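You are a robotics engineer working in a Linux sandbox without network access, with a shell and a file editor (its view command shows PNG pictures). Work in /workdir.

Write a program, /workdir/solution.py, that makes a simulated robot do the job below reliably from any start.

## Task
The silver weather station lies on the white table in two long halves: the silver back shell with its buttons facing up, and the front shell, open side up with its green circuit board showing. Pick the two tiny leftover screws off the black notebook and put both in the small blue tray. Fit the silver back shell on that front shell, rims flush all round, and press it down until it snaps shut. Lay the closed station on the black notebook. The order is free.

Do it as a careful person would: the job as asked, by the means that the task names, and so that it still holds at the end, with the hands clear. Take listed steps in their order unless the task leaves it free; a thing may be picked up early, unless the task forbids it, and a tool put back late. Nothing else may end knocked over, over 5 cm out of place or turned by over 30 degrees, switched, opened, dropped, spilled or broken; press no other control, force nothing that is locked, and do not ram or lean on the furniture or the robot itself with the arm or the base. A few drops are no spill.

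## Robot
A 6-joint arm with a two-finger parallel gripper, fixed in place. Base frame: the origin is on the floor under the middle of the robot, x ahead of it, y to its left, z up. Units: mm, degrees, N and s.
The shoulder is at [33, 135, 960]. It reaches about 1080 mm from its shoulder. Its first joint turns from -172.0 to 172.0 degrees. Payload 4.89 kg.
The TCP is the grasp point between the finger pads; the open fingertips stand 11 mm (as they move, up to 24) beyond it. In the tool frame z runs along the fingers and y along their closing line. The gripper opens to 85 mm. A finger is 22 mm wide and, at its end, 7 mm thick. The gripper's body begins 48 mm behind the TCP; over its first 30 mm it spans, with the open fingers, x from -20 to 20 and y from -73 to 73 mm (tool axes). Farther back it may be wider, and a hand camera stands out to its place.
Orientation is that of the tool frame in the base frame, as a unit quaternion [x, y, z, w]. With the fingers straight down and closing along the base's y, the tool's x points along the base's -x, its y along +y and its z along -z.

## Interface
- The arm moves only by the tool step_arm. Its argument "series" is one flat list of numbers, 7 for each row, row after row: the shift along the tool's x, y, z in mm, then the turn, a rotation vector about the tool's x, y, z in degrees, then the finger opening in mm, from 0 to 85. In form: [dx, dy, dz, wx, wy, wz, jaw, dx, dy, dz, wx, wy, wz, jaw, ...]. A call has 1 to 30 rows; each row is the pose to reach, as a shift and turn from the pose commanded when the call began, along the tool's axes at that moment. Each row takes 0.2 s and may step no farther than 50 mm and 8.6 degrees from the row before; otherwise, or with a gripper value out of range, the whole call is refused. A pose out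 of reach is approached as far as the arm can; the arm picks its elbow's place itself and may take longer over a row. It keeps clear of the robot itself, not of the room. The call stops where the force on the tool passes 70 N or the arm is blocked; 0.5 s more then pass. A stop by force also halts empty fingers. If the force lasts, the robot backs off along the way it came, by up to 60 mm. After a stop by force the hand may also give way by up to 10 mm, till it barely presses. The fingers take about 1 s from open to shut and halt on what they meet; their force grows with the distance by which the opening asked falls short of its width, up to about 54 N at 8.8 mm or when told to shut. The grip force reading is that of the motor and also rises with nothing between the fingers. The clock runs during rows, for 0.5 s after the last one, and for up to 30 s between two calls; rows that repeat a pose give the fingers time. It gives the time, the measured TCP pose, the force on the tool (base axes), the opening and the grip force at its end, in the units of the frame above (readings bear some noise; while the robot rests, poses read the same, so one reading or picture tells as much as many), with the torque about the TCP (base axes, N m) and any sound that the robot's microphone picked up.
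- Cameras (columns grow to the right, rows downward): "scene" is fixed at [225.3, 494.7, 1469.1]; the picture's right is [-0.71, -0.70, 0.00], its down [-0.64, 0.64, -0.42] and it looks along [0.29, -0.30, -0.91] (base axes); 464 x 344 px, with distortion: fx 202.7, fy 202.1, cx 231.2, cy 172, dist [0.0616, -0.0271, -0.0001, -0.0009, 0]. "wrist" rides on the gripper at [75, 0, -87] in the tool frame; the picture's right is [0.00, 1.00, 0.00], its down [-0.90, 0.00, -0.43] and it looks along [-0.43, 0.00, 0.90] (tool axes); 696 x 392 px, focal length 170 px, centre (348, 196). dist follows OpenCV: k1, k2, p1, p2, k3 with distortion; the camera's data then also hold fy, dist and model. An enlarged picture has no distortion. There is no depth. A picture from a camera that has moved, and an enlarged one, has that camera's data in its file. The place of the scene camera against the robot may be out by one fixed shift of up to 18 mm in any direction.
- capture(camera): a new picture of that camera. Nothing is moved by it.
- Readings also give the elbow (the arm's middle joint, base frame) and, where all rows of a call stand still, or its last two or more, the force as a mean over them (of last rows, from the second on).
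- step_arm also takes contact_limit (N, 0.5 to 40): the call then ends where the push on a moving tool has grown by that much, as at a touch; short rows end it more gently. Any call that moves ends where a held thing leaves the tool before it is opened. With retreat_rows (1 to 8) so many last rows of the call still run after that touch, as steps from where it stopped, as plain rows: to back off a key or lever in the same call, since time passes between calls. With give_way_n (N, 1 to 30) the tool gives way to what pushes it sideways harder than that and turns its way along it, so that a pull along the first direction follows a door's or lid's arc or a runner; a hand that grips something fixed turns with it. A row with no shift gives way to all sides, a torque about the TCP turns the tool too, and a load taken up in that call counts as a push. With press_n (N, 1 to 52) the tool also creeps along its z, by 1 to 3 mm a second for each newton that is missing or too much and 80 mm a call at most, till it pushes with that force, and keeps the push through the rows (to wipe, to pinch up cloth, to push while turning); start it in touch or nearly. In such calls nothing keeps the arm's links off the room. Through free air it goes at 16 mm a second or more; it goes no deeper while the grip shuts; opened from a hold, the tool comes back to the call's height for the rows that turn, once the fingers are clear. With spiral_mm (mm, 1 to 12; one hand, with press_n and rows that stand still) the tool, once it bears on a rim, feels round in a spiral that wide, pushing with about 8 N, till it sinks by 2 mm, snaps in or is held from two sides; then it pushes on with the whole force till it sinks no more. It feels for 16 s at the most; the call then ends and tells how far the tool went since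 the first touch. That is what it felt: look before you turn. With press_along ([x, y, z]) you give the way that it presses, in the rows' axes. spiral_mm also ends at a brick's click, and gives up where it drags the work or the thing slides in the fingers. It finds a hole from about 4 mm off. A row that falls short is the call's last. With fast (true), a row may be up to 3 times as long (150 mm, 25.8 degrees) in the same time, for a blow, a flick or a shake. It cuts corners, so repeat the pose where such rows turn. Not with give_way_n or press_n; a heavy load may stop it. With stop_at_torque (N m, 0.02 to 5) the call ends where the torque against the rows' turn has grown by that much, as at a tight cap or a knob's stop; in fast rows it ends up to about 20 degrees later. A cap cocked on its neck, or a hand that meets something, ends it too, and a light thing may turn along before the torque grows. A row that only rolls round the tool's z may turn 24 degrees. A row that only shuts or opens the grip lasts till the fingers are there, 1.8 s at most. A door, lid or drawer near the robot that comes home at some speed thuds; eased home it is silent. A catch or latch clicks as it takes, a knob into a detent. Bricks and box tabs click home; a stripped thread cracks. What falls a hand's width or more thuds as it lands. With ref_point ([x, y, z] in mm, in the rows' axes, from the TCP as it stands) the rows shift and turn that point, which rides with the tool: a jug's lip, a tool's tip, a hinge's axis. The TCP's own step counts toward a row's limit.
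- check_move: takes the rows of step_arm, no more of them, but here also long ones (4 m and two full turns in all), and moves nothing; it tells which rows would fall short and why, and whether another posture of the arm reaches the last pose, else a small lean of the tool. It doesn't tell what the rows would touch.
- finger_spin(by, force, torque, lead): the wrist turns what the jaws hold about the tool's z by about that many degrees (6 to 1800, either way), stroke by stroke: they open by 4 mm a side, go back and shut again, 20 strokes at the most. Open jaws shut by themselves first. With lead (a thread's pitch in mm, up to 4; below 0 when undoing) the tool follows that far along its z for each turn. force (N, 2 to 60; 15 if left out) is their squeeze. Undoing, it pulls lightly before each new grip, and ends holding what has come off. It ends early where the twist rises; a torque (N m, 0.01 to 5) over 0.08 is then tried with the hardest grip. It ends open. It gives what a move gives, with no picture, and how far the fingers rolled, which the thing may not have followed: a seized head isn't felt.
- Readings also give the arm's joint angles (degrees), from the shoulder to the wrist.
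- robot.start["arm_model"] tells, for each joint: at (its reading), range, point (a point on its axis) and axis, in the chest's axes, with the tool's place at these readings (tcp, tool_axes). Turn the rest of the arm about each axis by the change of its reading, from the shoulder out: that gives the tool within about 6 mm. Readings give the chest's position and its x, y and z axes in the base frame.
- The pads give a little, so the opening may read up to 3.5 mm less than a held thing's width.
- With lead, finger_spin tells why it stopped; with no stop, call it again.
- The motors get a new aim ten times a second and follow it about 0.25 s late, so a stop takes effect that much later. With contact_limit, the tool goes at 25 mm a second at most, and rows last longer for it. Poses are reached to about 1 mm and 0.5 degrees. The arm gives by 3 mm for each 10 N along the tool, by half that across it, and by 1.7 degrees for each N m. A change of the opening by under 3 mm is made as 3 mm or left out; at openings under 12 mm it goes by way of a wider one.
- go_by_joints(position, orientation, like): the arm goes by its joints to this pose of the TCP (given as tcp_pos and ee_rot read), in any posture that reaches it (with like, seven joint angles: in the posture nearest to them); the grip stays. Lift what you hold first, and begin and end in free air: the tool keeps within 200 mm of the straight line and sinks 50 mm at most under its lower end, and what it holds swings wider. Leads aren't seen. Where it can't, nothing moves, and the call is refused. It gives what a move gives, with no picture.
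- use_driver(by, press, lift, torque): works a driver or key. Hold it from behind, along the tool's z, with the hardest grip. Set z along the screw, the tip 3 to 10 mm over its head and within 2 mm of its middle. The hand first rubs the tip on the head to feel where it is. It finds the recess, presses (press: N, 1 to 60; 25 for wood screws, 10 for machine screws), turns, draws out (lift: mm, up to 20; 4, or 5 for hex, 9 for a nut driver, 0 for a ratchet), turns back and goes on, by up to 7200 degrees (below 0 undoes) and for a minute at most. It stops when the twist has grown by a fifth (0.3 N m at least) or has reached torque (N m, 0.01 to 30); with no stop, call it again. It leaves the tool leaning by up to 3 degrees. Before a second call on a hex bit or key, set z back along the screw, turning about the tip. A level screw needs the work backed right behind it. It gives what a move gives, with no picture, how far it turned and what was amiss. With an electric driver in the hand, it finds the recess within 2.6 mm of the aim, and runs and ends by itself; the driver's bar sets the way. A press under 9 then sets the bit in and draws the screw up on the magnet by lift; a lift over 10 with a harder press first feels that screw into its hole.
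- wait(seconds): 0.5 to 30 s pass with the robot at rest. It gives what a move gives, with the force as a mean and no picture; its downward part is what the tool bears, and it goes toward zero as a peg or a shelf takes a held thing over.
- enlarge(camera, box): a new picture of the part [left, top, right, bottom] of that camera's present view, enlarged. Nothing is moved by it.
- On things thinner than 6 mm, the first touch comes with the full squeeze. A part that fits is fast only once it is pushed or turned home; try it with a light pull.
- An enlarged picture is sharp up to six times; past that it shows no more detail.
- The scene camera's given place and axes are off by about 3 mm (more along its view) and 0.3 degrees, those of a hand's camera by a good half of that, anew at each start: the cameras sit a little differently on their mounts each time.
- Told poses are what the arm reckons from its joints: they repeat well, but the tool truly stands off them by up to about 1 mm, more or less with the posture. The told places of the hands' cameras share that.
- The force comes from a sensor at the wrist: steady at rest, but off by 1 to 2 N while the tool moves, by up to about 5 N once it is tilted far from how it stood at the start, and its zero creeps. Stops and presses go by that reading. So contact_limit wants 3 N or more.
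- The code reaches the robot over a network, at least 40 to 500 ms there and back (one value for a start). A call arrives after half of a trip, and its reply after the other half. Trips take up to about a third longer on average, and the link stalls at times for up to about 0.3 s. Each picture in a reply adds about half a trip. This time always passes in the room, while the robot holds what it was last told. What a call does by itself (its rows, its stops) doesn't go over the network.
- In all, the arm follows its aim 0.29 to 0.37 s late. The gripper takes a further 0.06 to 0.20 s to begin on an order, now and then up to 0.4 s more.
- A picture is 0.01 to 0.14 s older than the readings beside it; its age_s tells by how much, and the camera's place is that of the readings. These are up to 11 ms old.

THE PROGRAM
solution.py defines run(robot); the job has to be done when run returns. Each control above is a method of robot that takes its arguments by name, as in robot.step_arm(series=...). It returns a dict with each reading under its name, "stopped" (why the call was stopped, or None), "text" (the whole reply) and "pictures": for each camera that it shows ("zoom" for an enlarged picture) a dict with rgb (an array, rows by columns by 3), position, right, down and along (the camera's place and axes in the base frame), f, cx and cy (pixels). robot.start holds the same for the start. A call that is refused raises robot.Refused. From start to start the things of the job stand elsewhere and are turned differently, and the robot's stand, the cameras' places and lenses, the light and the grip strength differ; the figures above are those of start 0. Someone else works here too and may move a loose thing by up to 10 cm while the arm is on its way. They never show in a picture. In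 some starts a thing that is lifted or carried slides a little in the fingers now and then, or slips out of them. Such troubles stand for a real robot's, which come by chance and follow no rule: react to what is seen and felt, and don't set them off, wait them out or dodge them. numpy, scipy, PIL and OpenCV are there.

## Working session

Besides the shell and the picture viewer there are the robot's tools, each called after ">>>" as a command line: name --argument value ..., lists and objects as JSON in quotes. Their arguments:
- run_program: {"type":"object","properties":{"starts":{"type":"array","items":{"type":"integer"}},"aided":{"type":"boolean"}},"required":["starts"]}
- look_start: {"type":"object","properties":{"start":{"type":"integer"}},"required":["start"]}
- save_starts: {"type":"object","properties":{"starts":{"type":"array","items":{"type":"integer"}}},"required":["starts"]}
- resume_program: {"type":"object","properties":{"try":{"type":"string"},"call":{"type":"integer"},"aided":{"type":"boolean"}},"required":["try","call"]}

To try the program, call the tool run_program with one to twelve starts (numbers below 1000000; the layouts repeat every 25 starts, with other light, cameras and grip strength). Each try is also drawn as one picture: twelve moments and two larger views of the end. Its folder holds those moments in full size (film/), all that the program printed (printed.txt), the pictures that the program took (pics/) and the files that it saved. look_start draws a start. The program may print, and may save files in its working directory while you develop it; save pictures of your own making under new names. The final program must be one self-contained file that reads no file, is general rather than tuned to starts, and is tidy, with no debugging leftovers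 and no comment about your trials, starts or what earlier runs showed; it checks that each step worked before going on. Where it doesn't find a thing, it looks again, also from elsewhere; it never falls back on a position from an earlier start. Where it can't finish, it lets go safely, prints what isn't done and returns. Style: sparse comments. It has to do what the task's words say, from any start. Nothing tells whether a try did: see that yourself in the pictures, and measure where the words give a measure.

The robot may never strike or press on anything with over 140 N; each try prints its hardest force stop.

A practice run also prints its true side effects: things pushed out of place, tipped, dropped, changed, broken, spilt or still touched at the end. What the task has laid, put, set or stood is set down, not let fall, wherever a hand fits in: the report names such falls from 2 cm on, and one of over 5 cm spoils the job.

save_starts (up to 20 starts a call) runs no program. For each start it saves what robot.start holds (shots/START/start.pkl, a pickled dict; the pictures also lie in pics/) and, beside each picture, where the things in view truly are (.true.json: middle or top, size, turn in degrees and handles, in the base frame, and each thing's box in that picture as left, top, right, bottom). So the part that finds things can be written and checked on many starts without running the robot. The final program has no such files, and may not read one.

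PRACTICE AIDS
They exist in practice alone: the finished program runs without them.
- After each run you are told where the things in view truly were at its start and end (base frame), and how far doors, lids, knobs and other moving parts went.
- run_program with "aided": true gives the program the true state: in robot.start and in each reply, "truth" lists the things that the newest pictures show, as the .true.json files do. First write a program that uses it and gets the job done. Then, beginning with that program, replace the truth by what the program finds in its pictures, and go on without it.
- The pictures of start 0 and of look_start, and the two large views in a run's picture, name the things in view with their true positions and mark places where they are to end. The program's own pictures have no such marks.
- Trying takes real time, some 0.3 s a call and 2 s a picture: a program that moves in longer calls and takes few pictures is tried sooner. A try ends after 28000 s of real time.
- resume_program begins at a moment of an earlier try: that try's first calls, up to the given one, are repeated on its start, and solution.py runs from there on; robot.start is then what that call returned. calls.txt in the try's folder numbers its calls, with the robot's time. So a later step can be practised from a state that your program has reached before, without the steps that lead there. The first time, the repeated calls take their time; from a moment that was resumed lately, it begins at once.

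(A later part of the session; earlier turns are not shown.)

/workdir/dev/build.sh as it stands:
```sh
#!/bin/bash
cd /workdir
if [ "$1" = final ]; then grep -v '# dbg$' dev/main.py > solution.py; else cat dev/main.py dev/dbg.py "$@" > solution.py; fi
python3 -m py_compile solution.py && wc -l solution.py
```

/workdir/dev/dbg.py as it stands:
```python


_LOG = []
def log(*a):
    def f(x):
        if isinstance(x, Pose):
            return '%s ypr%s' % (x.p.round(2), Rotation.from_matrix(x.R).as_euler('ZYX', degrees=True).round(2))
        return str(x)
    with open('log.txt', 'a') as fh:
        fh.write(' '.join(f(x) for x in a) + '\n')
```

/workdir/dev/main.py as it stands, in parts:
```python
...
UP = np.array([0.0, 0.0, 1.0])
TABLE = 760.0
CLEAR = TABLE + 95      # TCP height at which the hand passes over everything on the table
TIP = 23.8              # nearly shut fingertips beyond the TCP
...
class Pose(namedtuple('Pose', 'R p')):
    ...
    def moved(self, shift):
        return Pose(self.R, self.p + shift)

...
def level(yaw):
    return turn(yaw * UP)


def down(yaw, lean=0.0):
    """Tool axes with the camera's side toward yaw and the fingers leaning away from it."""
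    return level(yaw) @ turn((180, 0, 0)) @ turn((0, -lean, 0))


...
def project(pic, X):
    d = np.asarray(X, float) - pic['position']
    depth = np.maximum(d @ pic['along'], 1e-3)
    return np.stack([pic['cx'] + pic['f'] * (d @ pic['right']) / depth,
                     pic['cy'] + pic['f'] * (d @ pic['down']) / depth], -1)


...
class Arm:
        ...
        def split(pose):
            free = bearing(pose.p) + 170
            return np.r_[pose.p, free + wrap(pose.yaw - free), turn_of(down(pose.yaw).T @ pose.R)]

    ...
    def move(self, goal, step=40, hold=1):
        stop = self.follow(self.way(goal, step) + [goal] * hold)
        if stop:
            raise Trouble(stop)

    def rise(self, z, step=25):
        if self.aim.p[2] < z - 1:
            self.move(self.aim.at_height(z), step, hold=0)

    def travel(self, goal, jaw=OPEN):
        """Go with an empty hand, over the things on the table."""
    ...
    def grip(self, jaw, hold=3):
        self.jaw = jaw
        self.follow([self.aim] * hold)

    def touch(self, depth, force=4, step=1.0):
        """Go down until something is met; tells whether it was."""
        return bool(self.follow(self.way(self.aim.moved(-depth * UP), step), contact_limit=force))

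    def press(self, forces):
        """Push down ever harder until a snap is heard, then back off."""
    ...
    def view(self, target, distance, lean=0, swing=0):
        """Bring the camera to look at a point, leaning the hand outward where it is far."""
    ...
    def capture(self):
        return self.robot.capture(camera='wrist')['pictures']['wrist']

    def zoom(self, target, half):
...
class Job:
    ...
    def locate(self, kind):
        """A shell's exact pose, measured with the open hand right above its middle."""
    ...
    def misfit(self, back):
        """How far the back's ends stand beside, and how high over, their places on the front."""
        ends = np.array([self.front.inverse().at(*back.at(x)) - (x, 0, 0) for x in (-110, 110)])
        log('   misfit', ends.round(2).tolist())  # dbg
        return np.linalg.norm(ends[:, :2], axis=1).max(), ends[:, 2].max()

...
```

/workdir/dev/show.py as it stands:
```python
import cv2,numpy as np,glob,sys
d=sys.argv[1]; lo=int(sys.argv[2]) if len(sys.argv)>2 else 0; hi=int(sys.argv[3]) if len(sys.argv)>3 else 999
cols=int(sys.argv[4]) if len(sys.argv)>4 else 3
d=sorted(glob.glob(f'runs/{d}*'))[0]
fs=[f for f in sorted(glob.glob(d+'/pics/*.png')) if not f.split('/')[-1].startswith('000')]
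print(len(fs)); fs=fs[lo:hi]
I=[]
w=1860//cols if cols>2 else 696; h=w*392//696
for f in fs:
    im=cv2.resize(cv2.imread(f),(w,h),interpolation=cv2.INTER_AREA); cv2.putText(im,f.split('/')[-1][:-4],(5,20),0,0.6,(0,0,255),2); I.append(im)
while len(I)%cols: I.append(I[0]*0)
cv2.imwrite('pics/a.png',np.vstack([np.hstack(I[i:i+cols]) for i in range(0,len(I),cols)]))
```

```bash
cd /workdir && grep -v '     >' runs/018_start0/log.txt | cut -c1-200 | tail -90; ls runs/018_start0/pics | grep png | wc -l
```

```text
   blob 7.3 x 2.5 area 14 [-0.4  0.1]
   screw [794.32 275.52 774.5 ] ypr[58.93  0.    0.  ]
find tray
   spot tray [0.94, 0.78, 0.76, 0.66] [722.69 653.44 770.  ] ypr[35.  0.  0.]
   spot tray [0.92, 0.76, 0.75, 0.64] [723.51 654.01 770.  ] ypr[35.  0.  0.]
   blob 7.4 x 2.0 area 7 [-8.5  4.5]
find notebook
   spot notebook [0.94, 0.65, 0.58, 0.53] [748.56 281.5  773.  ] ypr[135.   0.   0.]
   blob 8.5 x 3.1 area 15 [33.6 32.4]
   blob 10.1 x 5.4 area 9 [89.1 68.8]
   blob 9.6 x 2.7 area 22 [-18.3 -19. ]
   blob 10.9 x 12.0 area 72 [-18.1  -8.1]
   blob 7.4 x 2.8 area 13 [-0.6 -0.1]
   screw [702.18 282.91 774.5 ] ypr[60.25  0.    0.  ]
MISS
   blob 11.0 x 9.2 area 62 [-17.2  -6.1]
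   blob 7.2 x 2.5 area 12 [-0.9 -2.6]
   screw [700.5  285.07 774.5 ] ypr[58.53  0.    0.  ]
find tray
   spot tray [0.94, 0.78, 0.76, 0.66] [722.48 652.01 770.  ] ypr[35.  0.  0.]
   spot tray [0.92, 0.76, 0.75, 0.64] [722.72 653.4  770.  ] ypr[35.  0.  0.]
   blob 7.3 x 1.3 area 6 [18.4  0.3]
   blob 7.5 x 1.8 area 7 [-8.8  1. ]
STEP clear_screws
find tray
   spot tray [0.94, 0.78, 0.76, 0.66] [721.9  652.82 770.  ] ypr[35.  0.  0.]
   spot tray [0.92, 0.76, 0.75, 0.64] [723.54 653.97 770.  ] ypr[35.  0.  0.]
   blob 7.6 x 1.1 area 6 [17.7  0.3]
   blob 7.5 x 1.8 area 7 [-9.8  1. ]
find notebook
   spot notebook [0.94, 0.65, 0.58, 0.53] [749.26 280.79 773.  ] ypr[135.   0.   0.]
   blob 4.0 x 2.0 area 7 [87.2 70.5]
   blob 6.1 x 6.4 area 30 [ -5.4 -16.1]
STEP clear_screws
find tray
   spot tray [0.94, 0.78, 0.76, 0.66] [721.93 652.78 770.  ] ypr[35.  0.  0.]
   spot tray [0.92, 0.76, 0.75, 0.64] [723.33 652.54 770.  ] ypr[35.  0.  0.]
   blob 15.8 x 3.4 area 49 [ 36.6 -38.4]
   blob 7.6 x 1.3 area 6 [18.5  1.1]
   blob 7.3 x 1.8 area 7 [-8.9  1.7]
find notebook
   spot notebook [0.94, 0.65, 0.58, 0.53] [748.56 281.5  773.  ] ypr[135.   0.   0.]
   blob 10.2 x 5.7 area 11 [88.7 69. ]
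   blob 4.5 x 1.8 area 6 [15.  70.4]
   blob 12.0 x 1.6 area 6 [26.7 70.2]
   blob 6.1 x 5.8 area 22 [ -4.3 -16.2]
   blob 6.2 x 2.1 area 8 [22.3 -0.7]
STEP clear_screws
find tray
   spot tray [0.93, 0.77, 0.76, 0.65] [722.51 651.96 770.  ] ypr[35.  0.  0.]
   spot tray [0.92, 0.76, 0.75, 0.64] [722.75 653.36 770.  ] ypr[35.  0.  0.]
   blob 7.6 x 0.9 area 6 [18.3  0.4]
   blob 7.5 x 1.8 area 8 [-9.  1.]
find notebook
   spot notebook [0.94, 0.65, 0.59, 0.53] [749.26 280.79 773.  ] ypr[135.   0.   0.]
   blob 9.9 x 5.3 area 9 [89.6 68.7]
   blob 6.2 x 2.0 area 9 [ -4.7 -19.3]
STEP clear_screws
find tray
   spot tray [0.93, 0.77, 0.77, 0.66] [721.93 652.78 770.  ] ypr[35.  0.  0.]
   spot tray [0.92, 0.76, 0.75, 0.64] [723.57 653.93 770.  ] ypr[35.  0.  0.]
   blob 7.6 x 1.0 area 6 [17.8  0.4]
   blob 7.3 x 1.8 area 7 [-9.6  1. ]
find notebook
   spot notebook [0.94, 0.65, 0.58, 0.53] [749.26 280.79 773.  ] ypr[135.   0.   0.]
   blob 10.0 x 5.5 area 11 [89.6 68.6]
   blob 10.7 x 1.4 area 6 [66.1 70.1]
   blob 6.2 x 2.2 area 9 [22.4 -0.5]
STEP clear_screws
find tray
   spot tray [0.93, 0.78, 0.76, 0.66] [721.96 652.74 770.  ] ypr[35.  0.  0.]
   spot tray [0.92, 0.76, 0.75, 0.65] [722.78 653.31 770.  ] ypr[35.  0.  0.]
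   blob 7.6 x 1.0 area 6 [18.5  0.4]
   blob 7.3 x 1.8 area 7 [-8.9  1. ]
find notebook
   spot notebook [0.94, 0.65, 0.59, 0.53] [749.26 280.79 773.  ] ypr[135.   0.   0.]
   blob 10.0 x 5.4 area 10 [89.6 68.8]
   blob 16.0 x 1.8 area 8 [73.8 70.5]
   blob 6.2 x 5.8 area 25 [ -4.8 -16.2]
   blob 9.6 x 2.0 area 14 [-18.3 -11.7]
   blob 5.4 x 1.9 area 7 [22.4  0.2]
STEP lay_station
find notebook
   spot notebook [0.94, 0.65, 0.59, 0.53] [749.26 280.79 773.  ] ypr[135.   0.   0.]
   fit back 9 9 0.32 [565.1  495.31 791.02] ypr[-44.97   0.08   0.17]
   fit back 5 5 0.33 [564.98 495.07 817.35] ypr[-4.506e+01  1.700e-01 -1.000e-02]
   held [ -7.42  -0.27 -11.26] ypr[-1.7997e+02 -1.1000e-01 -1.7986e+02]
   fit back 5 6 3.40 [750.03 280.64 816.76] ypr[-45.01  -0.1   -0.05]
   held [ -7.41  -0.27 -11.52] ypr[-179.92   -0.2  -179.92]
   fit back 9 9 0.24 [750.2  280.87 803.96] ypr[-45.    0.1   0.1]
89
```

```bash
cd /workdir && ls runs/018_start0/pics | grep png | tail -50 | tr '\n' ' '; python3 dev/show.py 018_start0 38 56 3
```

```text
122_wrist.png 125_zoom.png 129_zoom.png 136_zoom.png 149_wrist.png 158_wrist.png 163_wrist.png 164_zoom.png 168_wrist.png 174_wrist.png 175_zoom.png 178_wrist.png 182_zoom.png 185_zoom.png 190_wrist.png 195_wrist.png 196_zoom.png 199_wrist.png 203_zoom.png 206_zoom.png 211_wrist.png 216_wrist.png 217_zoom.png 220_wrist.png 223_zoom.png 227_zoom.png 231_wrist.png 236_wrist.png 237_zoom.png 241_wrist.png 244_zoom.png 247_zoom.png 252_wrist.png 257_wrist.png 258_zoom.png 261_wrist.png 264_zoom.png 268_zoom.png 272_wrist.png 275_zoom.png 276_zoom.png 277_zoom.png 283_zoom.png 284_zoom.png 286_wrist.png 287_zoom.png 288_zoom.png 294_zoom.png 295_zoom.png 296_zoom.png 87
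```

View /workdir/pics/a.png

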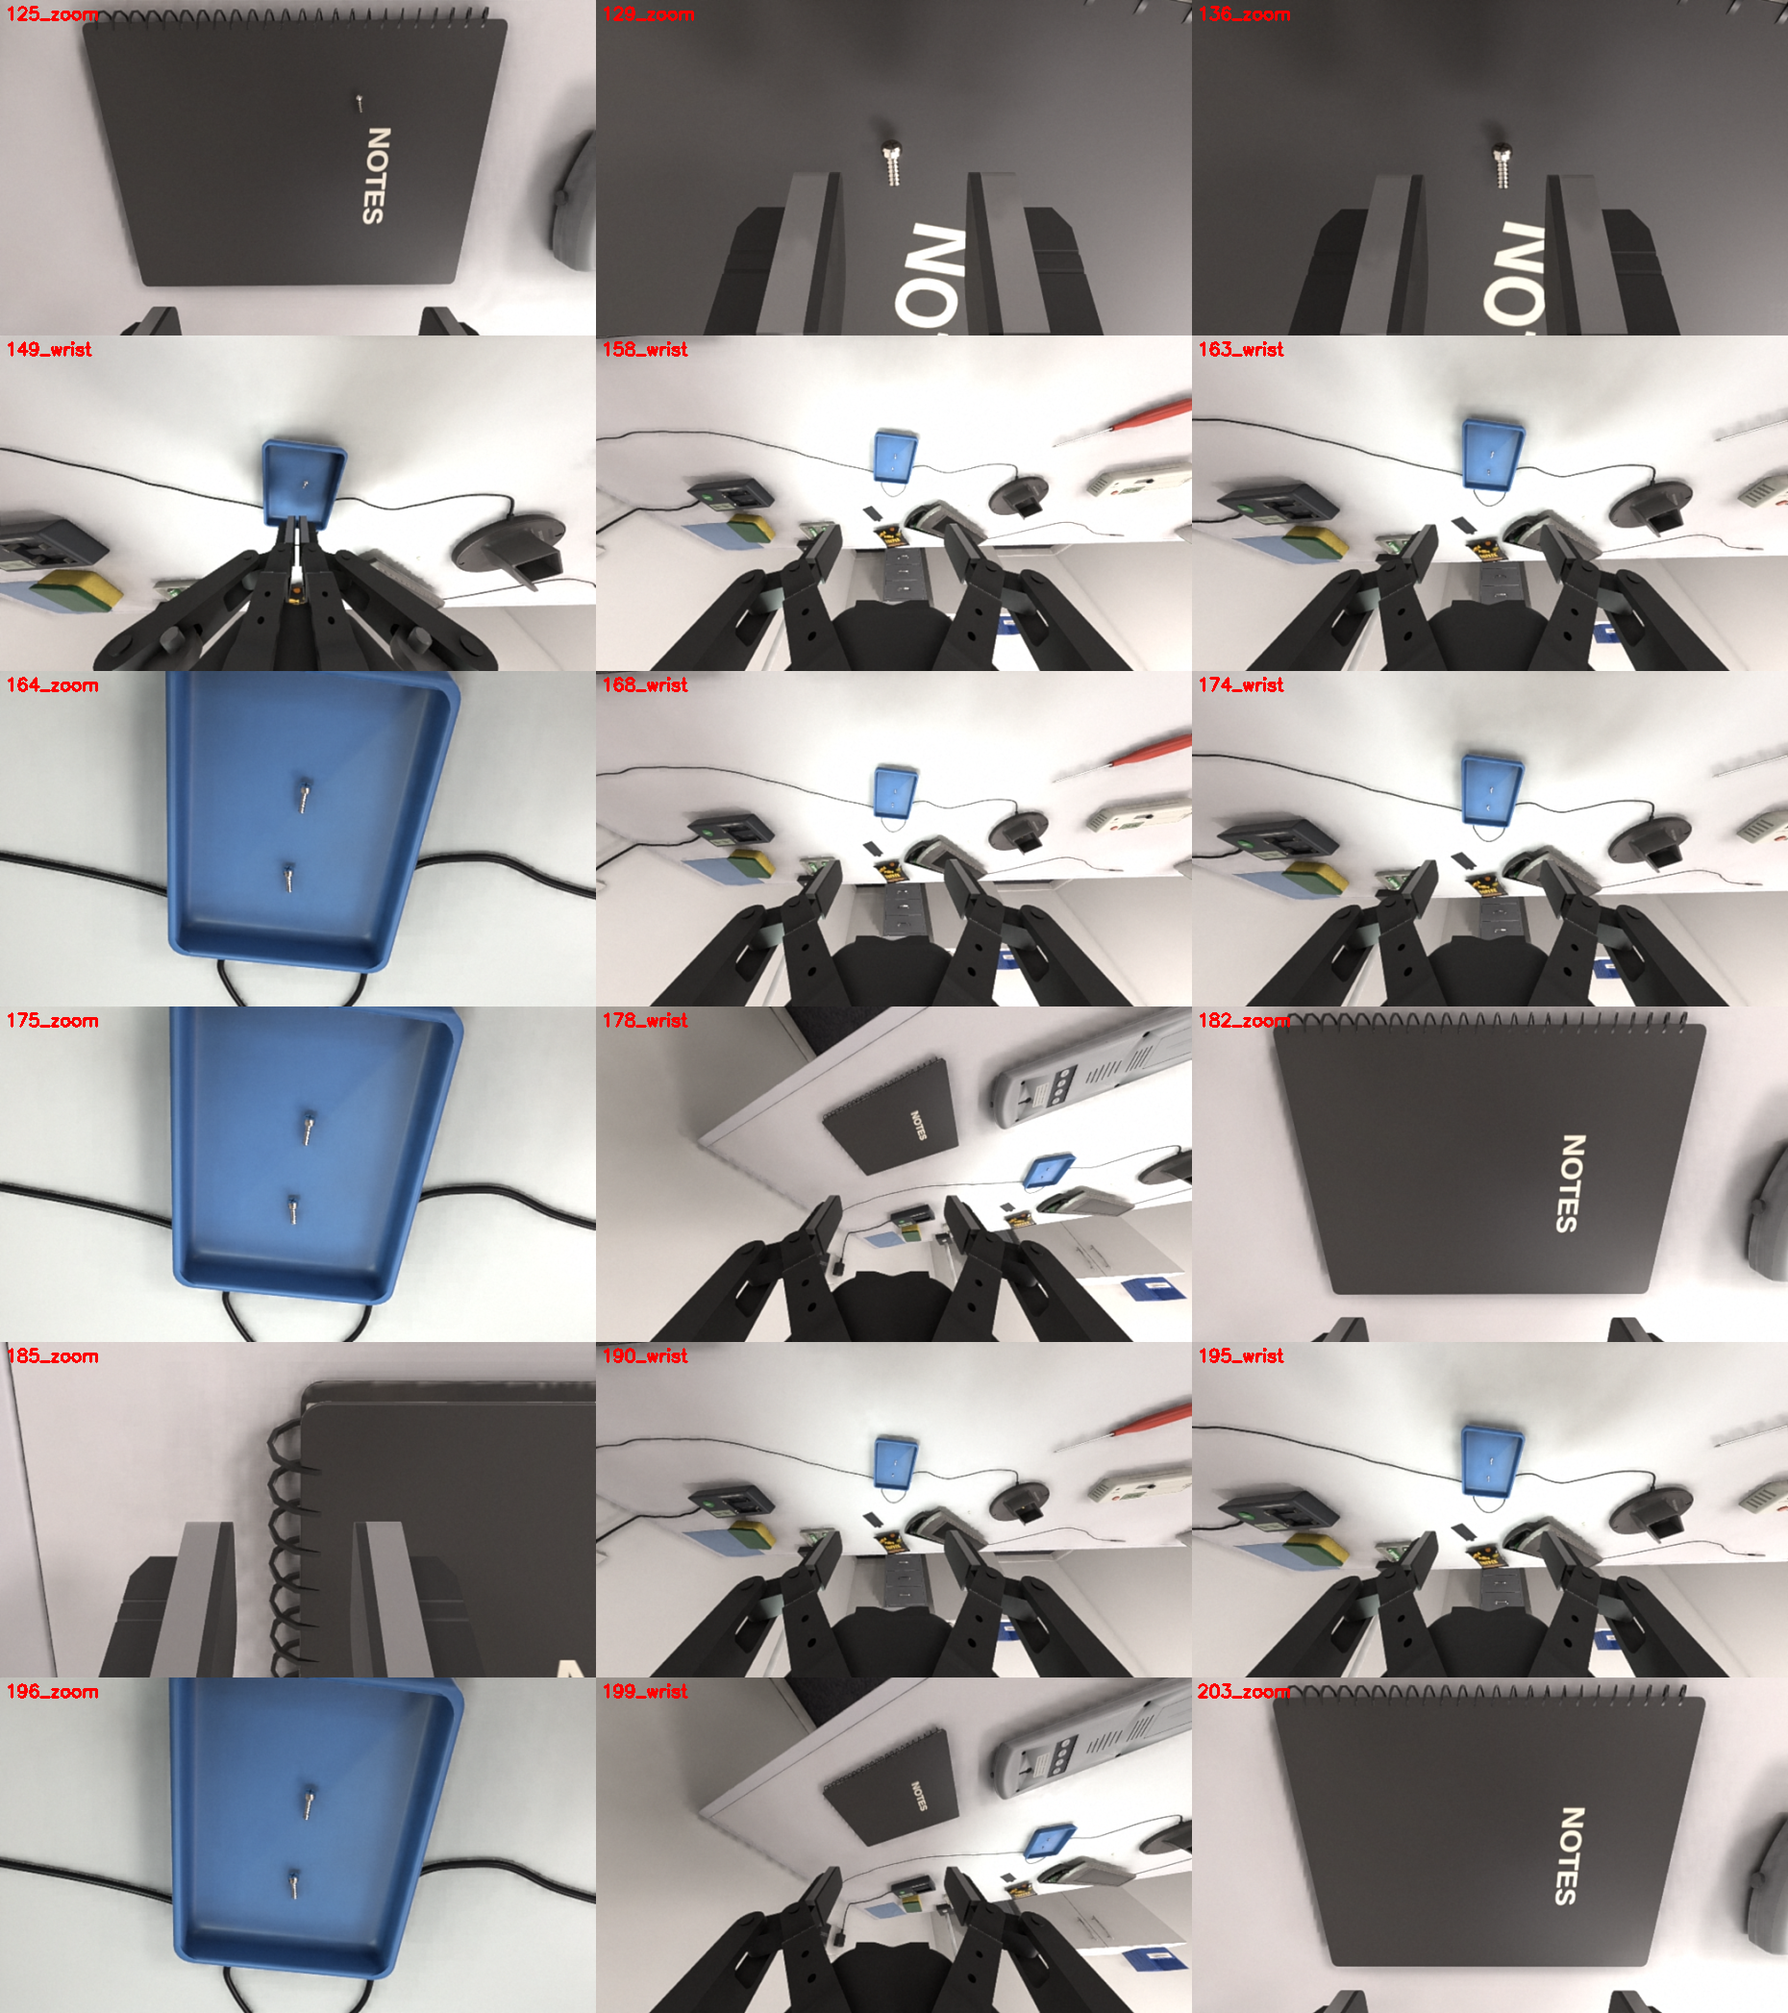

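```bash
cd /workdir && grep -n -B12 -A14 'left the tool' runs/018_start3/log.txt | cut -c1-260; ls runs/018_start3/pics | grep png | tr '\n' ' '; ls runs/018_start3 runs/018_start3/film; cat runs/018_start3/pics/$(ls runs/018_start3/pics | grep zoom.json | head -1)
```

```text
99-   blob 8.7 x 3.4 area 19 [35.  32.8]
100-     > 121.7 [756.2, 313.1, 854.1] [-0.1, 0.5, 0.6] 18.4 0.1 {}   
101-     > 123.3 [756.6, 313.2, 817.6] [0.1, -0.4, 0.3] 18.4 0.0 {}   
102-   blob 11.8 x 1.9 area 12 [-16.9 -19.4]
103-   blob 7.3 x 2.8 area 15 [ 0.4 -0.2]
104-   screw [756.87 313.59 774.5 ] ypr[60.51  0.    0.  ]
105-     > 125.3 [757.4, 312.0, 801.0] [-0.2, -0.2, 0.7] 18.4 0.0 {}   
106-     > 127.3 [757.6, 312.2, 797.0] [-0.2, -0.3, 1.1] 18.4 0.1 {'contact_limit': 3} stopped in row 7: the force on the tool changed by as much as was asked; the commanded pose now lies on the row's line, as far along as the tool got  
107-     > 129.6 [757.6, 312.1, 797.1] [0.1, -0.3, 0.8] 3.2 38.3 {}   
108-     > 131.2 [757.4, 312.1, 803.9] [0.3, -0.2, 0.2] 3.2 38.2 {}   
109-     > 132.6 [757.7, 312.0, 819.8] [0.3, -0.4, 0.0] 3.2 37.8 {}   
110-     > 135.0 [696.6, 483.0, 819.1] [-0.1, -0.4, 0.4] 3.2 38.2 {}   
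111:     > 136.5 [652.4, 564.5, 819.2] [0.2, -0.3, 0.6] 2.0 0.1 {} stopped in row 4: the held thing left the tool; the commanded pose is now the measured one thud 
112-     > 137.9 [652.2, 564.4, 855.3] [0.5, -0.2, 0.0] 2.0 0.0 {}   
113-STEP clear_screws
114-find tray
115-     > 140.4 [545.7, 675.0, 952.5] [-0.1, -1.3, 0.3] 84.8 0.0 {}   
116-   spot tray [0.98, 0.83, 0.8, 0.7] [568.94 704.22 770.  ] ypr[158.   0.   0.]
117-     > 143.3 [581.7, 720.4, 885.5] [-0.4, -0.5, 0.6] 84.8 0.1 {}   
118-   spot tray [0.98, 0.82, 0.8, 0.68] [568.94 704.22 770.  ] ypr[158.   0.   0.]
119-find notebook
120-     > 147.7 [679.5, 304.5, 955.3] [-0.3, -0.5, 0.7] 84.8 0.1 {}   
121-   spot notebook [0.93, 0.65, 0.59, 0.54] [713.4  319.54 773.  ] ypr[135.   0.   0.]
122-     > 151.3 [741.9, 348.4, 882.5] [-0.3, -0.9, 0.4] 84.8 0.0 {}   
123-   blob 8.5 x 3.4 area 17 [35.2 32.9]
124-     > 153.7 [665.2, 320.9, 854.6] [0.3, 0.1, 0.7] 18.0 0.1 {}   
125-     > 155.3 [665.1, 321.2, 818.4] [-0.1, -0.5, 0.6] 18.0 0.1 {}   
000_scene.png 000_wrist.png 003_wrist.png 007_zoom.png 008_zoom.png 009_zoom.png 014_zoom.png 015_zoom.png 016_zoom.png 022_zoom.png 023_zoom.png 026_zoom.png 027_zoom.png 030_zoom.png 031_zoom.png 034_zoom.png 035_zoom.png 038_zoom.png 040_zoom.png 043_zoom.png 044_zoom.png 045_zoom.png 049_zoom.png 050_zoom.png 051_zoom.png 057_zoom.png 058_zoom.png 061_zoom.png 062_zoom.png 065_zoom.png 066_zoom.png 069_zoom.png 070_zoom.png 073_zoom.png 074_zoom.png 078_zoom.png 079_zoom.png 080_zoom.png 092_zoom.png 093_zoom.png 094_zoom.png 099_wrist.png 102_wrist.png 106_wrist.png 110_wrist.png 111_zoom.png 115_wrist.png 118_zoom.png 122_zoom.png 137_wrist.png 141_wrist.png 142_zoom.png 145_wrist.png 149_zoom.png 152_zoom.png 164_wrist.png 173_wrist.png 178_wrist.png 179_zoom.png 182_wrist.png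 185_zoom.png 189_zoom.png 193_wrist.png 198_wrist.png 199_zoom.png 202_wrist.png 205_zoom.png 210_wrist.png 214_wrist.png 215_zoom.png 218_wrist.png 221_zoom.png 226_wrist.png 230_wrist.png 231_zoom.png 234_wrist.png 238_zoom.png 242_wrist.png 246_wrist.png 247_zoom.png 250_wrist.png 254_zoom.png 258_wrist.png 261_zoom.png 262_zoom.png 263_zoom.png 269_zoom.png 270_zoom.png 272_wrist.png 273_zoom.png 274_zoom.png 280_zoom.png 281_zoom.png 282_zoom.png runs/018_start3:
calls.txt
film
film.png
log.txt
pics
printed.txt
solution.py

runs/018_start3/film:
00_0s.png
01_23s.png
02_43s.png
03_62s.png
04_81s.png
05_102s.png
06_131s.png
07_157s.png
08_185s.png
09_220s.png
10_261s.png
11_297s.png
{"position": [471.8, 588.7, 919.3], "right": [0.7101, 0.7041, -0.0031], "down": [0.6379, -0.6416, 0.4261], "along": [0.2979, -0.3046, -0.9047], "f": 592.3, "cx": 351.5, "cy": 544.0, "age_s": 0.041}
```

```bash
cd /workdir && cat > dev/pl.py <<'EOF'
import json,numpy as np,cv2,sys
sys.path.insert(0,'/workdir/dev')
src=open('/workdir/dev/main.py').read()
exec(src)
def log(*a): pass
def load(f):
    d=json.load(open(f[:-4]+'.json'))
    d={k:(np.array(v) if isinstance(v,list) else v) for k,v in d.items()}
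    d['rgb']=cv2.imread(f)[...,::-1].copy()
    return d
EOF
cat > dev/v13.py <<'EOF'
exec(open('/workdir/dev/pl.py').read())
import glob
I=[]
for f in sorted(glob.glob('runs/018_start3/pics/*.png')):
    n=int(f.split('/')[-1][:3])
    if n<130 or n>200: continue
    p=load(f); uv=project(p,[721,558,761.5]); d=np.linalg.norm(p['position']-[721,558,761.5])
    h,w=p['rgb'].shape[:2]
    if 20<uv[0]<w-20 and 20<uv[1]<h-20:
        u,v=uv.astype(int); print(f,uv,d)
        I.append(cv2.resize(p['rgb'][v-20:v+20,u-20:u+20,::-1],(320,320),interpolation=cv2.INTER_NEAREST))
while len(I)%4: I.append(I[0]*0)
cv2.imwrite('pics/a.png',np.vstack([np.hstack(I[i:i+4]) for i in range(0,len(I),4)]))
EOF
python3 dev/v13.py
```

```text
runs/018_start3/pics/137_wrist.png [208.50068666 135.38013347] 345.6308290647696
runs/018_start3/pics/141_wrist.png [158.46843778 130.00318709] 292.4896579368235
runs/018_start3/pics/145_wrist.png [452.69587948 191.10526021] 407.7967753673391
runs/018_start3/pics/164_wrist.png [127.84801926 183.51579201] 251.91570018559779
runs/018_start3/pics/173_wrist.png [208.5582615  134.37406353] 346.01832321424826
runs/018_start3/pics/178_wrist.png [157.76210809 129.24161424] 292.3552633355521
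runs/018_start3/pics/182_wrist.png [452.69487862 190.10046797] 407.99443623657424
runs/018_start3/pics/193_wrist.png [209.39537743 133.91703756] 345.9963583623388
runs/018_start3/pics/198_wrist.png [158.28297452 128.16026936] 292.2213886764622
```

View /workdir/pics/a.png

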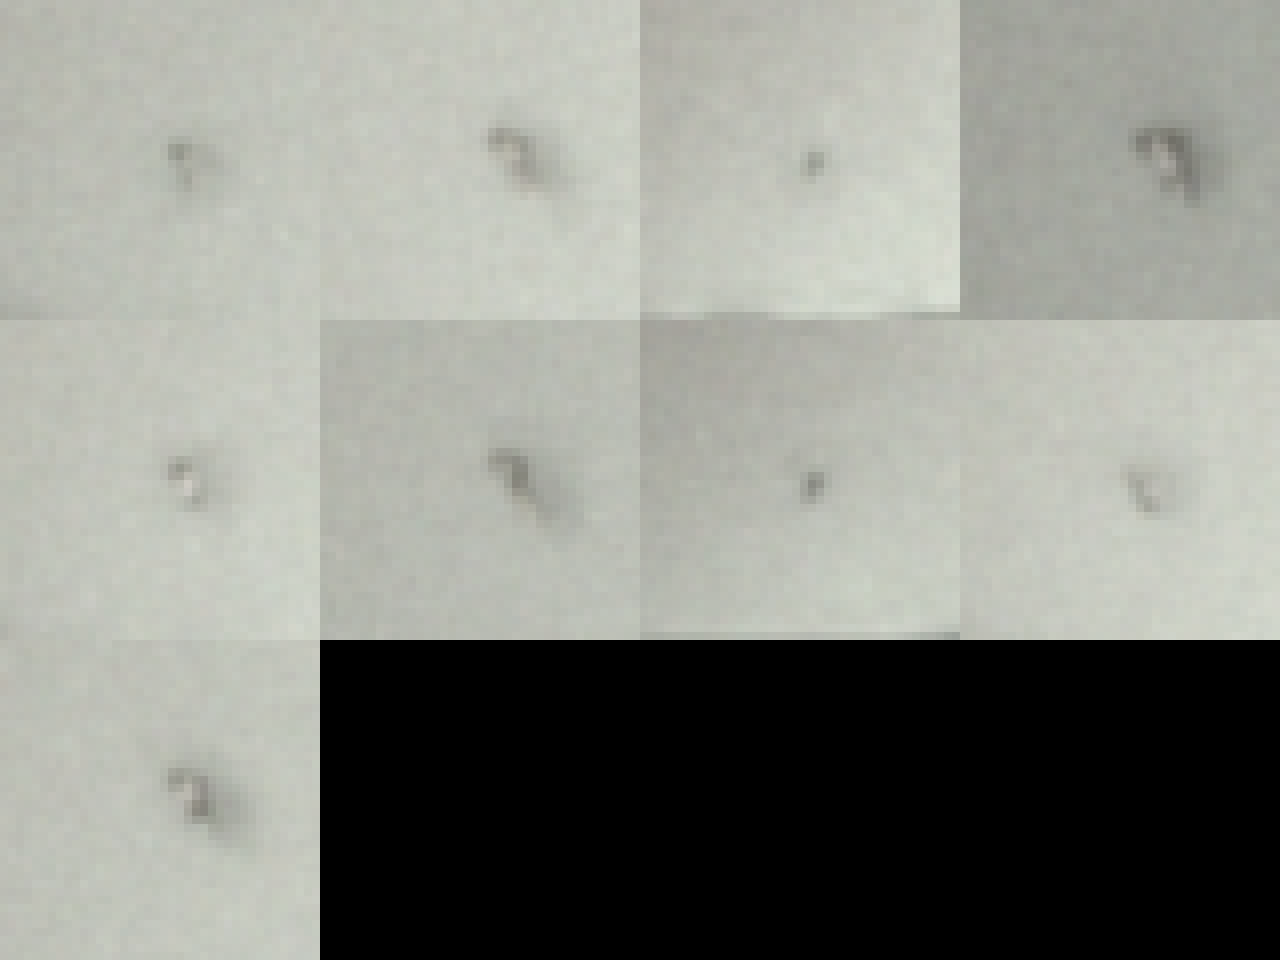

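```bash
cd /workdir && cat > dev/y1.py <<'EOF'


def truth(r, tag):
    for t in r.get('truth') or []:
        if 'shell' in t.get('name', '') or 'station' in t.get('name', ''):
            log(tag, {k: v for k, v in t.items() if k not in ('box', 'boxes')})


def resume(robot):
    r = robot.wait(seconds=0.5)
    w = robot.capture(camera='wrist'); s = robot.capture(camera='scene')
    r['pictures'] = {'wrist': w['pictures']['wrist'], 'scene': s['pictures']['scene']}
    truth(w, 'T0')
    class R:
        start = r
        def __getattr__(self, k): return getattr(robot, k)
    job = Job(R())
    return job


def run(robot):
    job = resume(robot); arm = job.arm
    job.front = Pose(level(-44.91), np.array([531.32, 532.19, 773.64]))
    job.seen['back'] = job.front.moved(20 * UP)
    back = job.locate('back'); job.misfit(back)
    arm.grip(0)
    arm.move(Pose(down(back.yaw + 180), back.p + (TIP + 6) * UP), step=15)
    arm.touch(10)
    truth(robot.capture(camera='wrist'), 'T1')
    snapped = arm.press((30, 38, 45, 52))
    job.misfit(job.locate('back'))
    truth(robot.capture(camera='wrist'), 'T2')
EOF
dev/build.sh dev/y1.py
```

```text
735 solution.py
```

>>> resume_program --try "018_start2" --call 39 --aided true

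```text
start 2: the program ran to its end; ended at 87 s after 20 calls; force stops 0; side effects: none; picture: runs/019_start2/film.png
truly, at the start (base frame, mm): screw tray middle [828.0, 404.0, 769.0], turned 48.0 degrees; silver weather station middle [530.0, 530.0, 767.0], turned -45.0 degrees; notebook middle [714.0, 318.0, 766.0], turned 45.0 degrees; silver station back shell middle [318.0, 743.0, 770.0], turned -45.0 degrees; silver station battery cover middle [268.0, 793.0, 779.0], turned -45.0 degrees
truly, at the end (base frame, mm): screw tray middle [828.0, 404.0, 769.0], turned 48.0 degrees; silver weather station middle [531.0, 530.0, 767.0], turned -45.0 degrees; notebook middle [714.0, 318.0, 766.0], turned 45.0 degrees; silver station back shell middle [531.0, 530.0, 782.0], turned -45.0 degrees; silver station unit button middle [567.0, 503.0, 789.0], slid to -0.0 (shut 0.0, open 1.0); silver station hour button middle [558.0, 494.0, 789.0], slid to -0.0 (shut 0.0, open 1.0); silver station channel button middle [575.0, 511.0, 789.0], slid to -0.0 (shut 0.0, open 1.0); silver station alarm button middle [550.0, 486.0, 789.0], slid to -0.0 (shut 0.0, open 1.0); silver station battery cover middle [480.0, 581.0, 791.0], turned -45.0 degrees; stand cord middle [829.0, 536.0, 765.0]; grey station battery cover middle [838.0, 755.0, 762.0], turned -109.0 degrees; cross-head screwdriver middle [413.0, 901.0, 769.0], turned -25.0 degrees; weather station stand middle [568.0, 956.0, 789.0], turned -89.0 degrees
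truly, parts that move: tester button slides from 0 (shut) to 1 (open) mm: -0 at the start, -0 to -0 on the way, -0 at the end; silver station unit button slides from 0 (shut) to 1 (open) mm: -0 at the start, -0 to -0 on the way, -0 at the end; silver station hour button slides from 0 (shut) to 1 (open) mm: -0 at the start, -0 to -0 on the way, -0 at the end; silver station channel button slides from 0 (shut) to 1 (open) mm: -0 at the start, -0 to -0 on the way, -0 at the end; silver station alarm button slides from 0 (shut) to 1 (open) mm: -0 at the start, -0 to -0 on the way, -0 at the end
```

```bash
cd /workdir && cut -c1-330 runs/019_start2/log.txt
```

```text
T0 {'name': 'silver weather station', 'centre': [530.0, 530.0, 767.0], 'size': [235.0, 85.0, 14.0], 'yaw': -45.0, 'tilt': 0, 'foot_top_z': [760.0, 774.0]}
T0 {'name': 'silver station back shell', 'centre': [530.0, 530.0, 783.0], 'size': [235.0, 85.0, 19.0], 'yaw': -45.0, 'tilt': 0, 'foot_top_z': [773.0, 792.0]}
T0 {'name': 'silver station unit button', 'centre': [566.0, 502.0, 790.0], 'handles': [[566.0, 502.0, 791.0]], 'moves': 'slides', 'axis': [0.0, 0.0, -1.0], 'now': -0.0, 'shut_open': [0.0, 1.0]}
T0 {'name': 'silver station hour button', 'centre': [558.0, 494.0, 790.0], 'handles': [[558.0, 494.0, 791.0]], 'moves': 'slides', 'axis': [0.0, 0.0, -1.0], 'now': -0.0, 'shut_open': [0.0, 1.0]}
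T0 {'name': 'silver station channel button', 'centre': [575.0, 511.0, 790.0], 'handles': [[575.0, 511.0, 791.0]], 'moves': 'slides', 'axis': [0.0, 0.0, -1.0], 'now': -0.0, 'shut_open': [0.0, 1.0]}
T0 {'name': 'silver station alarm button', 'centre': [549.0, 485.0, 790.0], 'handles': [[549.0, 485.0, 791.0]], 'moves': 'slides', 'axis': [0.0, 0.0, -1.0], 'now': -0.0, 'shut_open': [0.0, 1.0]}
T0 {'name': 'silver station battery cover', 'centre': [480.0, 580.0, 792.0], 'size': [62.0, 30.0, 3.0], 'yaw': -45.0, 'tilt': 0, 'foot_top_z': [790.0, 794.0]}
T0 {'name': 'grey station battery cover', 'centre': [838.0, 755.0, 762.0], 'size': [62.0, 30.0, 3.0], 'yaw': -109.0, 'tilt': 0, 'foot_top_z': [760.0, 763.0]}
T0 {'name': 'weather station stand', 'centre': [568.0, 956.0, 789.0], 'size': [113.0, 113.0, 58.0], 'yaw': -89.0, 'tilt': 0, 'foot_top_z': [760.0, 818.0]}
     > 62.0 [525.6, 537.8, 853.6] [-0.2, -0.3, -0.4] 84.8 0.0 {}   
   fit back 9 9 0.27 [531.09 532.07 794.19] ypr[-44.91  -0.06   0.15]
   misfit [[-0.08, -0.24, 20.43], [-0.08, -0.25, 20.68]]
     > 66.4 [525.5, 537.9, 853.6] [-0.2, -0.2, -0.4] 0.0 43.2 {}   
     > 68.2 [530.9, 532.5, 824.5] [0.1, 0.2, 0.3] 0.0 43.5 {}   
     > 71.2 [531.3, 532.7, 816.4] [0.2, 0.3, 0.8] 0.0 42.9 {'contact_limit': 4} stopped in row 10: the force on the tool changed by as much as was asked; the commanded pose now lies on the row's line, as far along as the tool got  
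T1 {'name': 'silver weather station', 'centre': [530.0, 530.0, 767.0], 'size': [235.0, 85.0, 14.0], 'yaw': -45.0, 'tilt': 0, 'foot_top_z': [760.0, 774.0]}
T1 {'name': 'silver station back shell', 'centre': [530.0, 530.0, 783.0], 'size': [235.0, 85.0, 19.0], 'yaw': -45.0, 'tilt': 0, 'foot_top_z': [773.0, 792.0]}
T1 {'name': 'silver station unit button', 'centre': [566.0, 502.0, 790.0], 'handles': [[566.0, 502.0, 791.0]], 'moves': 'slides', 'axis': [0.0, 0.0, -1.0], 'now': -0.0, 'shut_open': [0.0, 1.0]}
T1 {'name': 'silver station hour button', 'centre': [558.0, 494.0, 790.0], 'handles': [[558.0, 494.0, 791.0]], 'moves': 'slides', 'axis': [0.0, 0.0, -1.0], 'now': -0.0, 'shut_open': [0.0, 1.0]}
T1 {'name': 'silver station channel button', 'centre': [575.0, 511.0, 790.0], 'handles': [[575.0, 511.0, 791.0]], 'moves': 'slides', 'axis': [0.0, 0.0, -1.0], 'now': -0.0, 'shut_open': [0.0, 1.0]}
T1 {'name': 'silver station alarm button', 'centre': [549.0, 485.0, 790.0], 'handles': [[549.0, 485.0, 791.0]], 'moves': 'slides', 'axis': [0.0, 0.0, -1.0], 'now': -0.0, 'shut_open': [0.0, 1.0]}
T1 {'name': 'silver station battery cover', 'centre': [480.0, 581.0, 792.0], 'size': [62.0, 30.0, 3.0], 'yaw': -45.0, 'tilt': 0, 'foot_top_z': [790.0, 794.0]}
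T1 {'name': 'grey station battery cover', 'centre': [838.0, 755.0, 762.0], 'size': [62.0, 30.0, 3.0], 'yaw': -109.0, 'tilt': 0, 'foot_top_z': [760.0, 763.0]}
T1 {'name': 'weather station stand', 'centre': [568.0, 956.0, 789.0], 'size': [113.0, 113.0, 58.0], 'yaw': -89.0, 'tilt': 0, 'foot_top_z': [760.0, 818.0]}
T1 {'name': 'grey station front shell', 'centre': [720.0, 944.0, 784.0], 'size': [235.0, 85.0, 14.0], 'yaw': -83.0, 'tilt': 172, 'foot_top_z': [769.0, 799.0]}
     > 74.2 [531.6, 533.3, 816.1] [-4.5, -1.9, 29.2] 0.0 43.7 {'press_n': 30}   
     > 76.7 [531.7, 533.3, 815.9] [-6.6, -3.9, 39.4] 0.0 44.1 {'press_n': 38}   
     > 79.3 [531.4, 533.3, 815.1] [-8.1, -5.1, 45.8] 0.0 43.7 {'press_n': 45}  snap 
     > 82.3 [531.4, 532.7, 853.4] [-0.2, 0.2, -0.4] 0.0 43.4 {}   
     > 84.0 [524.8, 537.8, 854.2] [-0.7, -0.2, 0.0] 85.2 0.0 {}   
   fit back 9 9 0.28 [531.48 532.54 792.91] ypr[-4.489e+01 -4.000e-02  1.500e-01]
   misfit [[-0.14, 0.32, 19.19], [-0.14, 0.4, 19.35]]
T2 {'name': 'silver weather station', 'centre': [531.0, 530.0, 767.0], 'size': [235.0, 85.0, 14.0], 'yaw': -45.0, 'tilt': 0, 'foot_top_z': [760.0, 774.0]}
T2 {'name': 'silver station back shell', 'centre': [531.0, 530.0, 782.0], 'size': [235.0, 85.0, 19.0], 'yaw': -45.0, 'tilt': 0, 'foot_top_z': [772.0, 791.0]}
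T2 {'name': 'silver station unit button', 'centre': [567.0, 503.0, 789.0], 'handles': [[567.0, 503.0, 790.0]], 'moves': 'slides', 'axis': [0.0, 0.0, -1.0], 'now': -0.0, 'shut_open': [0.0, 1.0]}
T2 {'name': 'silver station hour button', 'centre': [558.0, 494.0, 789.0], 'handles': [[558.0, 494.0, 790.0]], 'moves': 'slides', 'axis': [0.0, 0.0, -1.0], 'now': -0.0, 'shut_open': [0.0, 1.0]}
T2 {'name': 'silver station channel button', 'centre': [575.0, 511.0, 789.0], 'handles': [[575.0, 511.0, 790.0]], 'moves': 'slides', 'axis': [0.0, 0.0, -1.0], 'now': -0.0, 'shut_open': [0.0, 1.0]}
T2 {'name': 'silver station alarm button', 'centre': [550.0, 486.0, 789.0], 'handles': [[550.0, 486.0, 790.0]], 'moves': 'slides', 'axis': [0.0, 0.0, -1.0], 'now': -0.0, 'shut_open': [0.0, 1.0]}
T2 {'name': 'silver station battery cover', 'centre': [480.0, 581.0, 791.0], 'size': [62.0, 30.0, 3.0], 'yaw': -45.0, 'tilt': 0, 'foot_top_z': [789.0, 792.0]}
T2 {'name': 'grey station battery cover', 'centre': [838.0, 755.0, 762.0], 'size': [62.0, 30.0, 3.0], 'yaw': -109.0, 'tilt': 0, 'foot_top_z': [760.0, 763.0]}
T2 {'name': 'weather station stand', 'centre': [568.0, 956.0, 789.0], 'size': [113.0, 113.0, 58.0], 'yaw': -89.0, 'tilt': 0, 'foot_top_z': [760.0, 818.0]}
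```

```bash
cd /workdir && python3 - <<'EOF'
import json,glob,re
for s in (0,2,3,4,5,18):
    T={}
    for f in glob.glob(f'shots/{s}/pics/*.true.json'):
        d=json.load(open(f))
        L=d if isinstance(d,list) else d.get('things',d)
        for t in L:
            T[t['name']]=t
    print(s,{k:(v.get('centre') or v.get('middle'),v.get('yaw')) for k,v in T.items() if k in('notebook','screw tray','silver weather station','silver station back shell') or 'screw ' in k or k.endswith('screw')})
    for kind in ('tray','notebook','front','back'):
        ls=[l for l in open(f'runs/018_start{s}/log.txt') if f'spot {kind}' in l and 'None' not in l]
        print('   ',kind,[re.search(r'\] (\[.*?\]) ypr\[ *([-\d.]+)',l).groups() for l in ls[:1]+ls[-1:]])
EOF
```

```text
0 {'screw tray': ([720.0, 652.0, 770.0], -144.0), 'silver weather station': ([566.0, 495.0, 767.0], -45.0), 'notebook': ([750.0, 283.0, 766.0], 45.0)}
    tray [('[723.71 655.44 770.  ]', '36.'), ('[722.78 653.31 770.  ]', '35.')]
    notebook [('[745.62 282.8  773.  ]', '135.'), ('[749.26 280.79 773.  ]', '135.')]
    front [('[565.42 492.22 772.  ]', '-45.'), ('[565.42 492.22 772.  ]', '-45.')]
    back [('[354.52 707.75 779.5 ]', '-45.'), ('[354.52 707.75 779.5 ]', '-45.')]
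2 {'screw tray': ([828.0, 404.0, 769.0], 48.0), 'silver weather station': ([530.0, 530.0, 767.0], -45.0), 'notebook': ([714.0, 318.0, 766.0], 45.0), 'silver station back shell': ([318.0, 743.0, 770.0], -45.0)}
    tray [('[829.33 404.07 770.  ]', '47.'), ('[827.08 406.06 770.  ]', '48.')]
    notebook [('[709.26 319.45 773.  ]', '135.'), ('[711.27 318.63 773.  ]', '135.')]
    front [('[527.68 529.88 772.  ]', '-45.'), ('[527.68 529.88 772.  ]', '-45.')]
    back [('[314.44 747.3  779.5 ]', '-45.'), ('[314.44 747.3  779.5 ]', '-45.')]
3 {'screw tray': ([569.0, 701.0, 768.0], -22.0), 'silver weather station': ([530.0, 530.0, 767.0], -45.0), 'notebook': ([714.0, 318.0, 766.0], 45.0)}
    tray [('[568.86 706.41 770.  ]', '157.'), ('[568.94 704.22 770.  ]', '158.')]
    notebook [('[707.15 323.41 773.  ]', '135.'), ('[713.4  319.54 773.  ]', '135.')]
    front [('[528.94 530.3  772.  ]', '-45.'), ('[528.94 530.3  772.  ]', '-45.')]
    back [('[318.25 749.37 779.5 ]', '-45.'), ('[318.25 749.37 779.5 ]', '-45.')]
4 {'screw tray': ([618.0, 677.0, 768.0], -54.0), 'silver weather station': ([601.0, 531.0, 767.0], -45.0), 'notebook': ([785.0, 319.0, 766.0], 45.0)}
    tray [('[621.41 683.35 770.  ]', '126.'), ('[620.39 681.38 770.  ]', '126.')]
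    notebook [('[784.75 321.3  773.  ]', '135.'), ('[786.06 321.19 773.  ]', '135.')]
    front [('[601.71 531.84 772.  ]', '-44.'), ('[601.71 531.84 772.  ]', '-45.')]
    back [('[389.99 747.96 779.5 ]', '-45.'), ('[389.99 747.96 779.5 ]', '-45.')]
5 {'screw tray': ([601.0, 756.0, 768.0], -10.0), 'silver weather station': ([565.0, 566.0, 767.0], -45.0), 'notebook': ([749.0, 354.0, 766.0], 45.0)}
    tray [('[603.14 755.48 770.  ]', '-6.'), ('[602.78 758.59 770.  ]', '170.')]
    notebook [('[741.62 360.06 773.  ]', '135.'), ('[749.87 353.96 773.  ]', '135.')]
    front [('[558.46 566.47 772.  ]', '-45.'), ('[564.92 564.68 772.  ]', '-45.')]
    back [('[353.21 779.39 779.5 ]', '-45.'), ('[353.21 779.39 779.5 ]', '-45.')]
18 {'screw tray': ([913.0, 588.0, 768.0], -164.0), 'silver weather station': ([601.0, 530.0, 767.0], -45.0), 'notebook': ([785.0, 318.0, 766.0], 45.0)}
    tray [('[923.72 591.7  770.  ]', '18.'), ('[920.03 590.15 770.  ]', '16.')]
    notebook [('[786.84 316.09 773.  ]', '135.'), ('[786.13 315.38 773.  ]', '135.')]
    front [('[605.22 528.35 772.  ]', '-45.'), ('[603.21 527.53 772.  ]', '-45.')]
    back [('[390.67 744.47 779.5 ]', '-45.'), ('[390.67 744.47 779.5 ]', '-45.')]
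```

```bash
cd /workdir && sed -n 125,140p runs/018_start3/calls.txt; cat > dev/h.py <<'EOF'


def truth(r, tag, keys=('shell', 'screw')):
    for t in r.get('truth') or []:
        if any(k in t.get('name', '') for k in keys):
            log(tag, t['name'], t.get('centre'), t.get('yaw'), t.get('tilt'), t.get('foot_top_z'))


def resume(robot):
    r = robot.wait(seconds=0.5)
    w = robot.capture(camera='wrist'); s = robot.capture(camera='scene')
    r['pictures'] = {'wrist': w['pictures']['wrist'], 'scene': s['pictures']['scene']}
    class R:
        start = r
        def __getattr__(self, k): return getattr(robot, k)
    return Job(R())
EOF
cat > dev/y2.py <<'EOF'


def run(robot):
    job = resume(robot); arm = job.arm
    arm.rise(CLEAR)
    lost = np.array([660., 550, TABLE])
    for dist in (200, 160):
        arm.view(lost, dist)
        arm.capture()
        for h in (150, 100): arm.zoom(lost, h)
        arm.zoom(np.array([721., 558, 761]), 58)
    s = np.array([721., 558, 761.5])
    for yaw in (180, 220, 270, 130):
        arm.travel(Pose(down(yaw), s + (TIP + 20) * UP), jaw=18)
        arm.zoom(s, 58)
    truth(robot.capture(camera='wrist'), 'T')
EOF
dev/build.sh dev/h.py dev/y2.py
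```

```text
125 147.8 s capture
126 148.8 s check_move
127 151.3 s step_arm
128 151.5 s enlarge
129 153.7 s step_arm
130 155.3 s step_arm
131 155.4 s enlarge
132 157.3 s step_arm
133 159.5 s step_arm
134 161.5 s step_arm
135 163.0 s step_arm
136 163.2 s check_move
137 163.3 s check_move
138 164.5 s step_arm
139 166.7 s step_arm
140 169.8 s step_arm
735 solution.py
```

```bash
cd /workdir && grep -E ' 13[5-8]\.' runs/018_start3/calls.txt
```

```text
112 135.0 s step_arm
113 136.5 s step_arm
114 137.9 s step_arm
115 138.1 s check_move
```

>>> resume_program --try "018_start3" --call 113 --aided true

```text
start 3: the program ran to its end; ended at 168 s after 33 calls; force stops 0; side effects: none; picture: runs/020_start3/film.png
truly, at the start (base frame, mm): screw tray middle [569.0, 701.0, 768.0], turned -22.0 degrees; silver weather station middle [530.0, 530.0, 767.0], turned -45.0 degrees; notebook middle [714.0, 318.0, 766.0], turned 45.0 degrees
truly, at the end (base frame, mm): case screw middle [721.0, 558.0, 762.0], turned 146.0 degrees; screw tray middle [569.0, 701.0, 768.0], turned -22.0 degrees; silver weather station middle [532.0, 532.0, 767.0], turned -45.0 degrees; notebook middle [714.0, 318.0, 766.0], turned 45.0 degrees; stand cord middle [829.0, 536.0, 765.0]; silver station channel button middle [576.0, 513.0, 789.0], slid to -0.0 (shut 0.0, open 1.0); silver station unit button middle [568.0, 505.0, 789.0], slid to -0.0 (shut 0.0, open 1.0); silver station hour button middle [559.0, 496.0, 789.0], slid to -0.0 (shut 0.0, open 1.0); silver station alarm button middle [551.0, 488.0, 789.0], slid to -0.0 (shut 0.0, open 1.0); silver station back shell middle [532.0, 532.0, 782.0], turned -45.0 degrees; grey station battery cover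 middle [838.0, 755.0, 762.0], turned -109.0 degrees; silver station battery cover middle [481.0, 583.0, 791.0], turned -45.0 degrees; battery charger middle [979.0, 484.0, 773.0], turned -41.0 degrees; rechargeable battery middle [979.0, 696.0, 771.0], turned 50.0 degrees; rechargeable tray middle [993.0, 682.0, 767.0], turned -42.0 degrees; rechargeable battery middle [1008.0, 669.0, 771.0], turned 45.0 degrees
truly, parts that move: silver station channel button slides from 0 (shut) to 1 (open) mm: -0 at the start, -0 to -0 on the way, -0 at the end; silver station unit button slides from 0 (shut) to 1 (open) mm: -0 at the start, -0 to -0 on the way, -0 at the end; silver station hour button slides from 0 (shut) to 1 (open) mm: -0 at the start, -0 to -0 on the way, -0 at the end; silver station alarm button slides from 0 (shut) to 1 (open) mm: -0 at the start, -0 to -0 on the way, -0 at the end; charger second slot spring slides from 0 (shut) to 2 (open) mm: -0 at the start, -0 to -0 on the way, -0 at the end; charger first slot spring slides from 0 (shut) to 2 (open) mm: -0 at the start, -0 to -0 on the way, -0 at the end; charger start button slides from 0 (shut) to 1 (open) mm: -0 at the start, -0 to -0 on the way, -0 at the end
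```

```bash
cd /workdir && python3 dev/show.py 020_start3 2 20 3; cat runs/020_start3/log.txt | grep T
```

```text
15
T case screw [721.0, 558.0, 762.0] 146.0 83 [759.0, 764.0]
T screw tray [569.0, 701.0, 768.0] -22.0 0 [760.0, 776.0]
T silver station back shell [532.0, 532.0, 782.0] -45.0 0 [772.0, 791.0]
```

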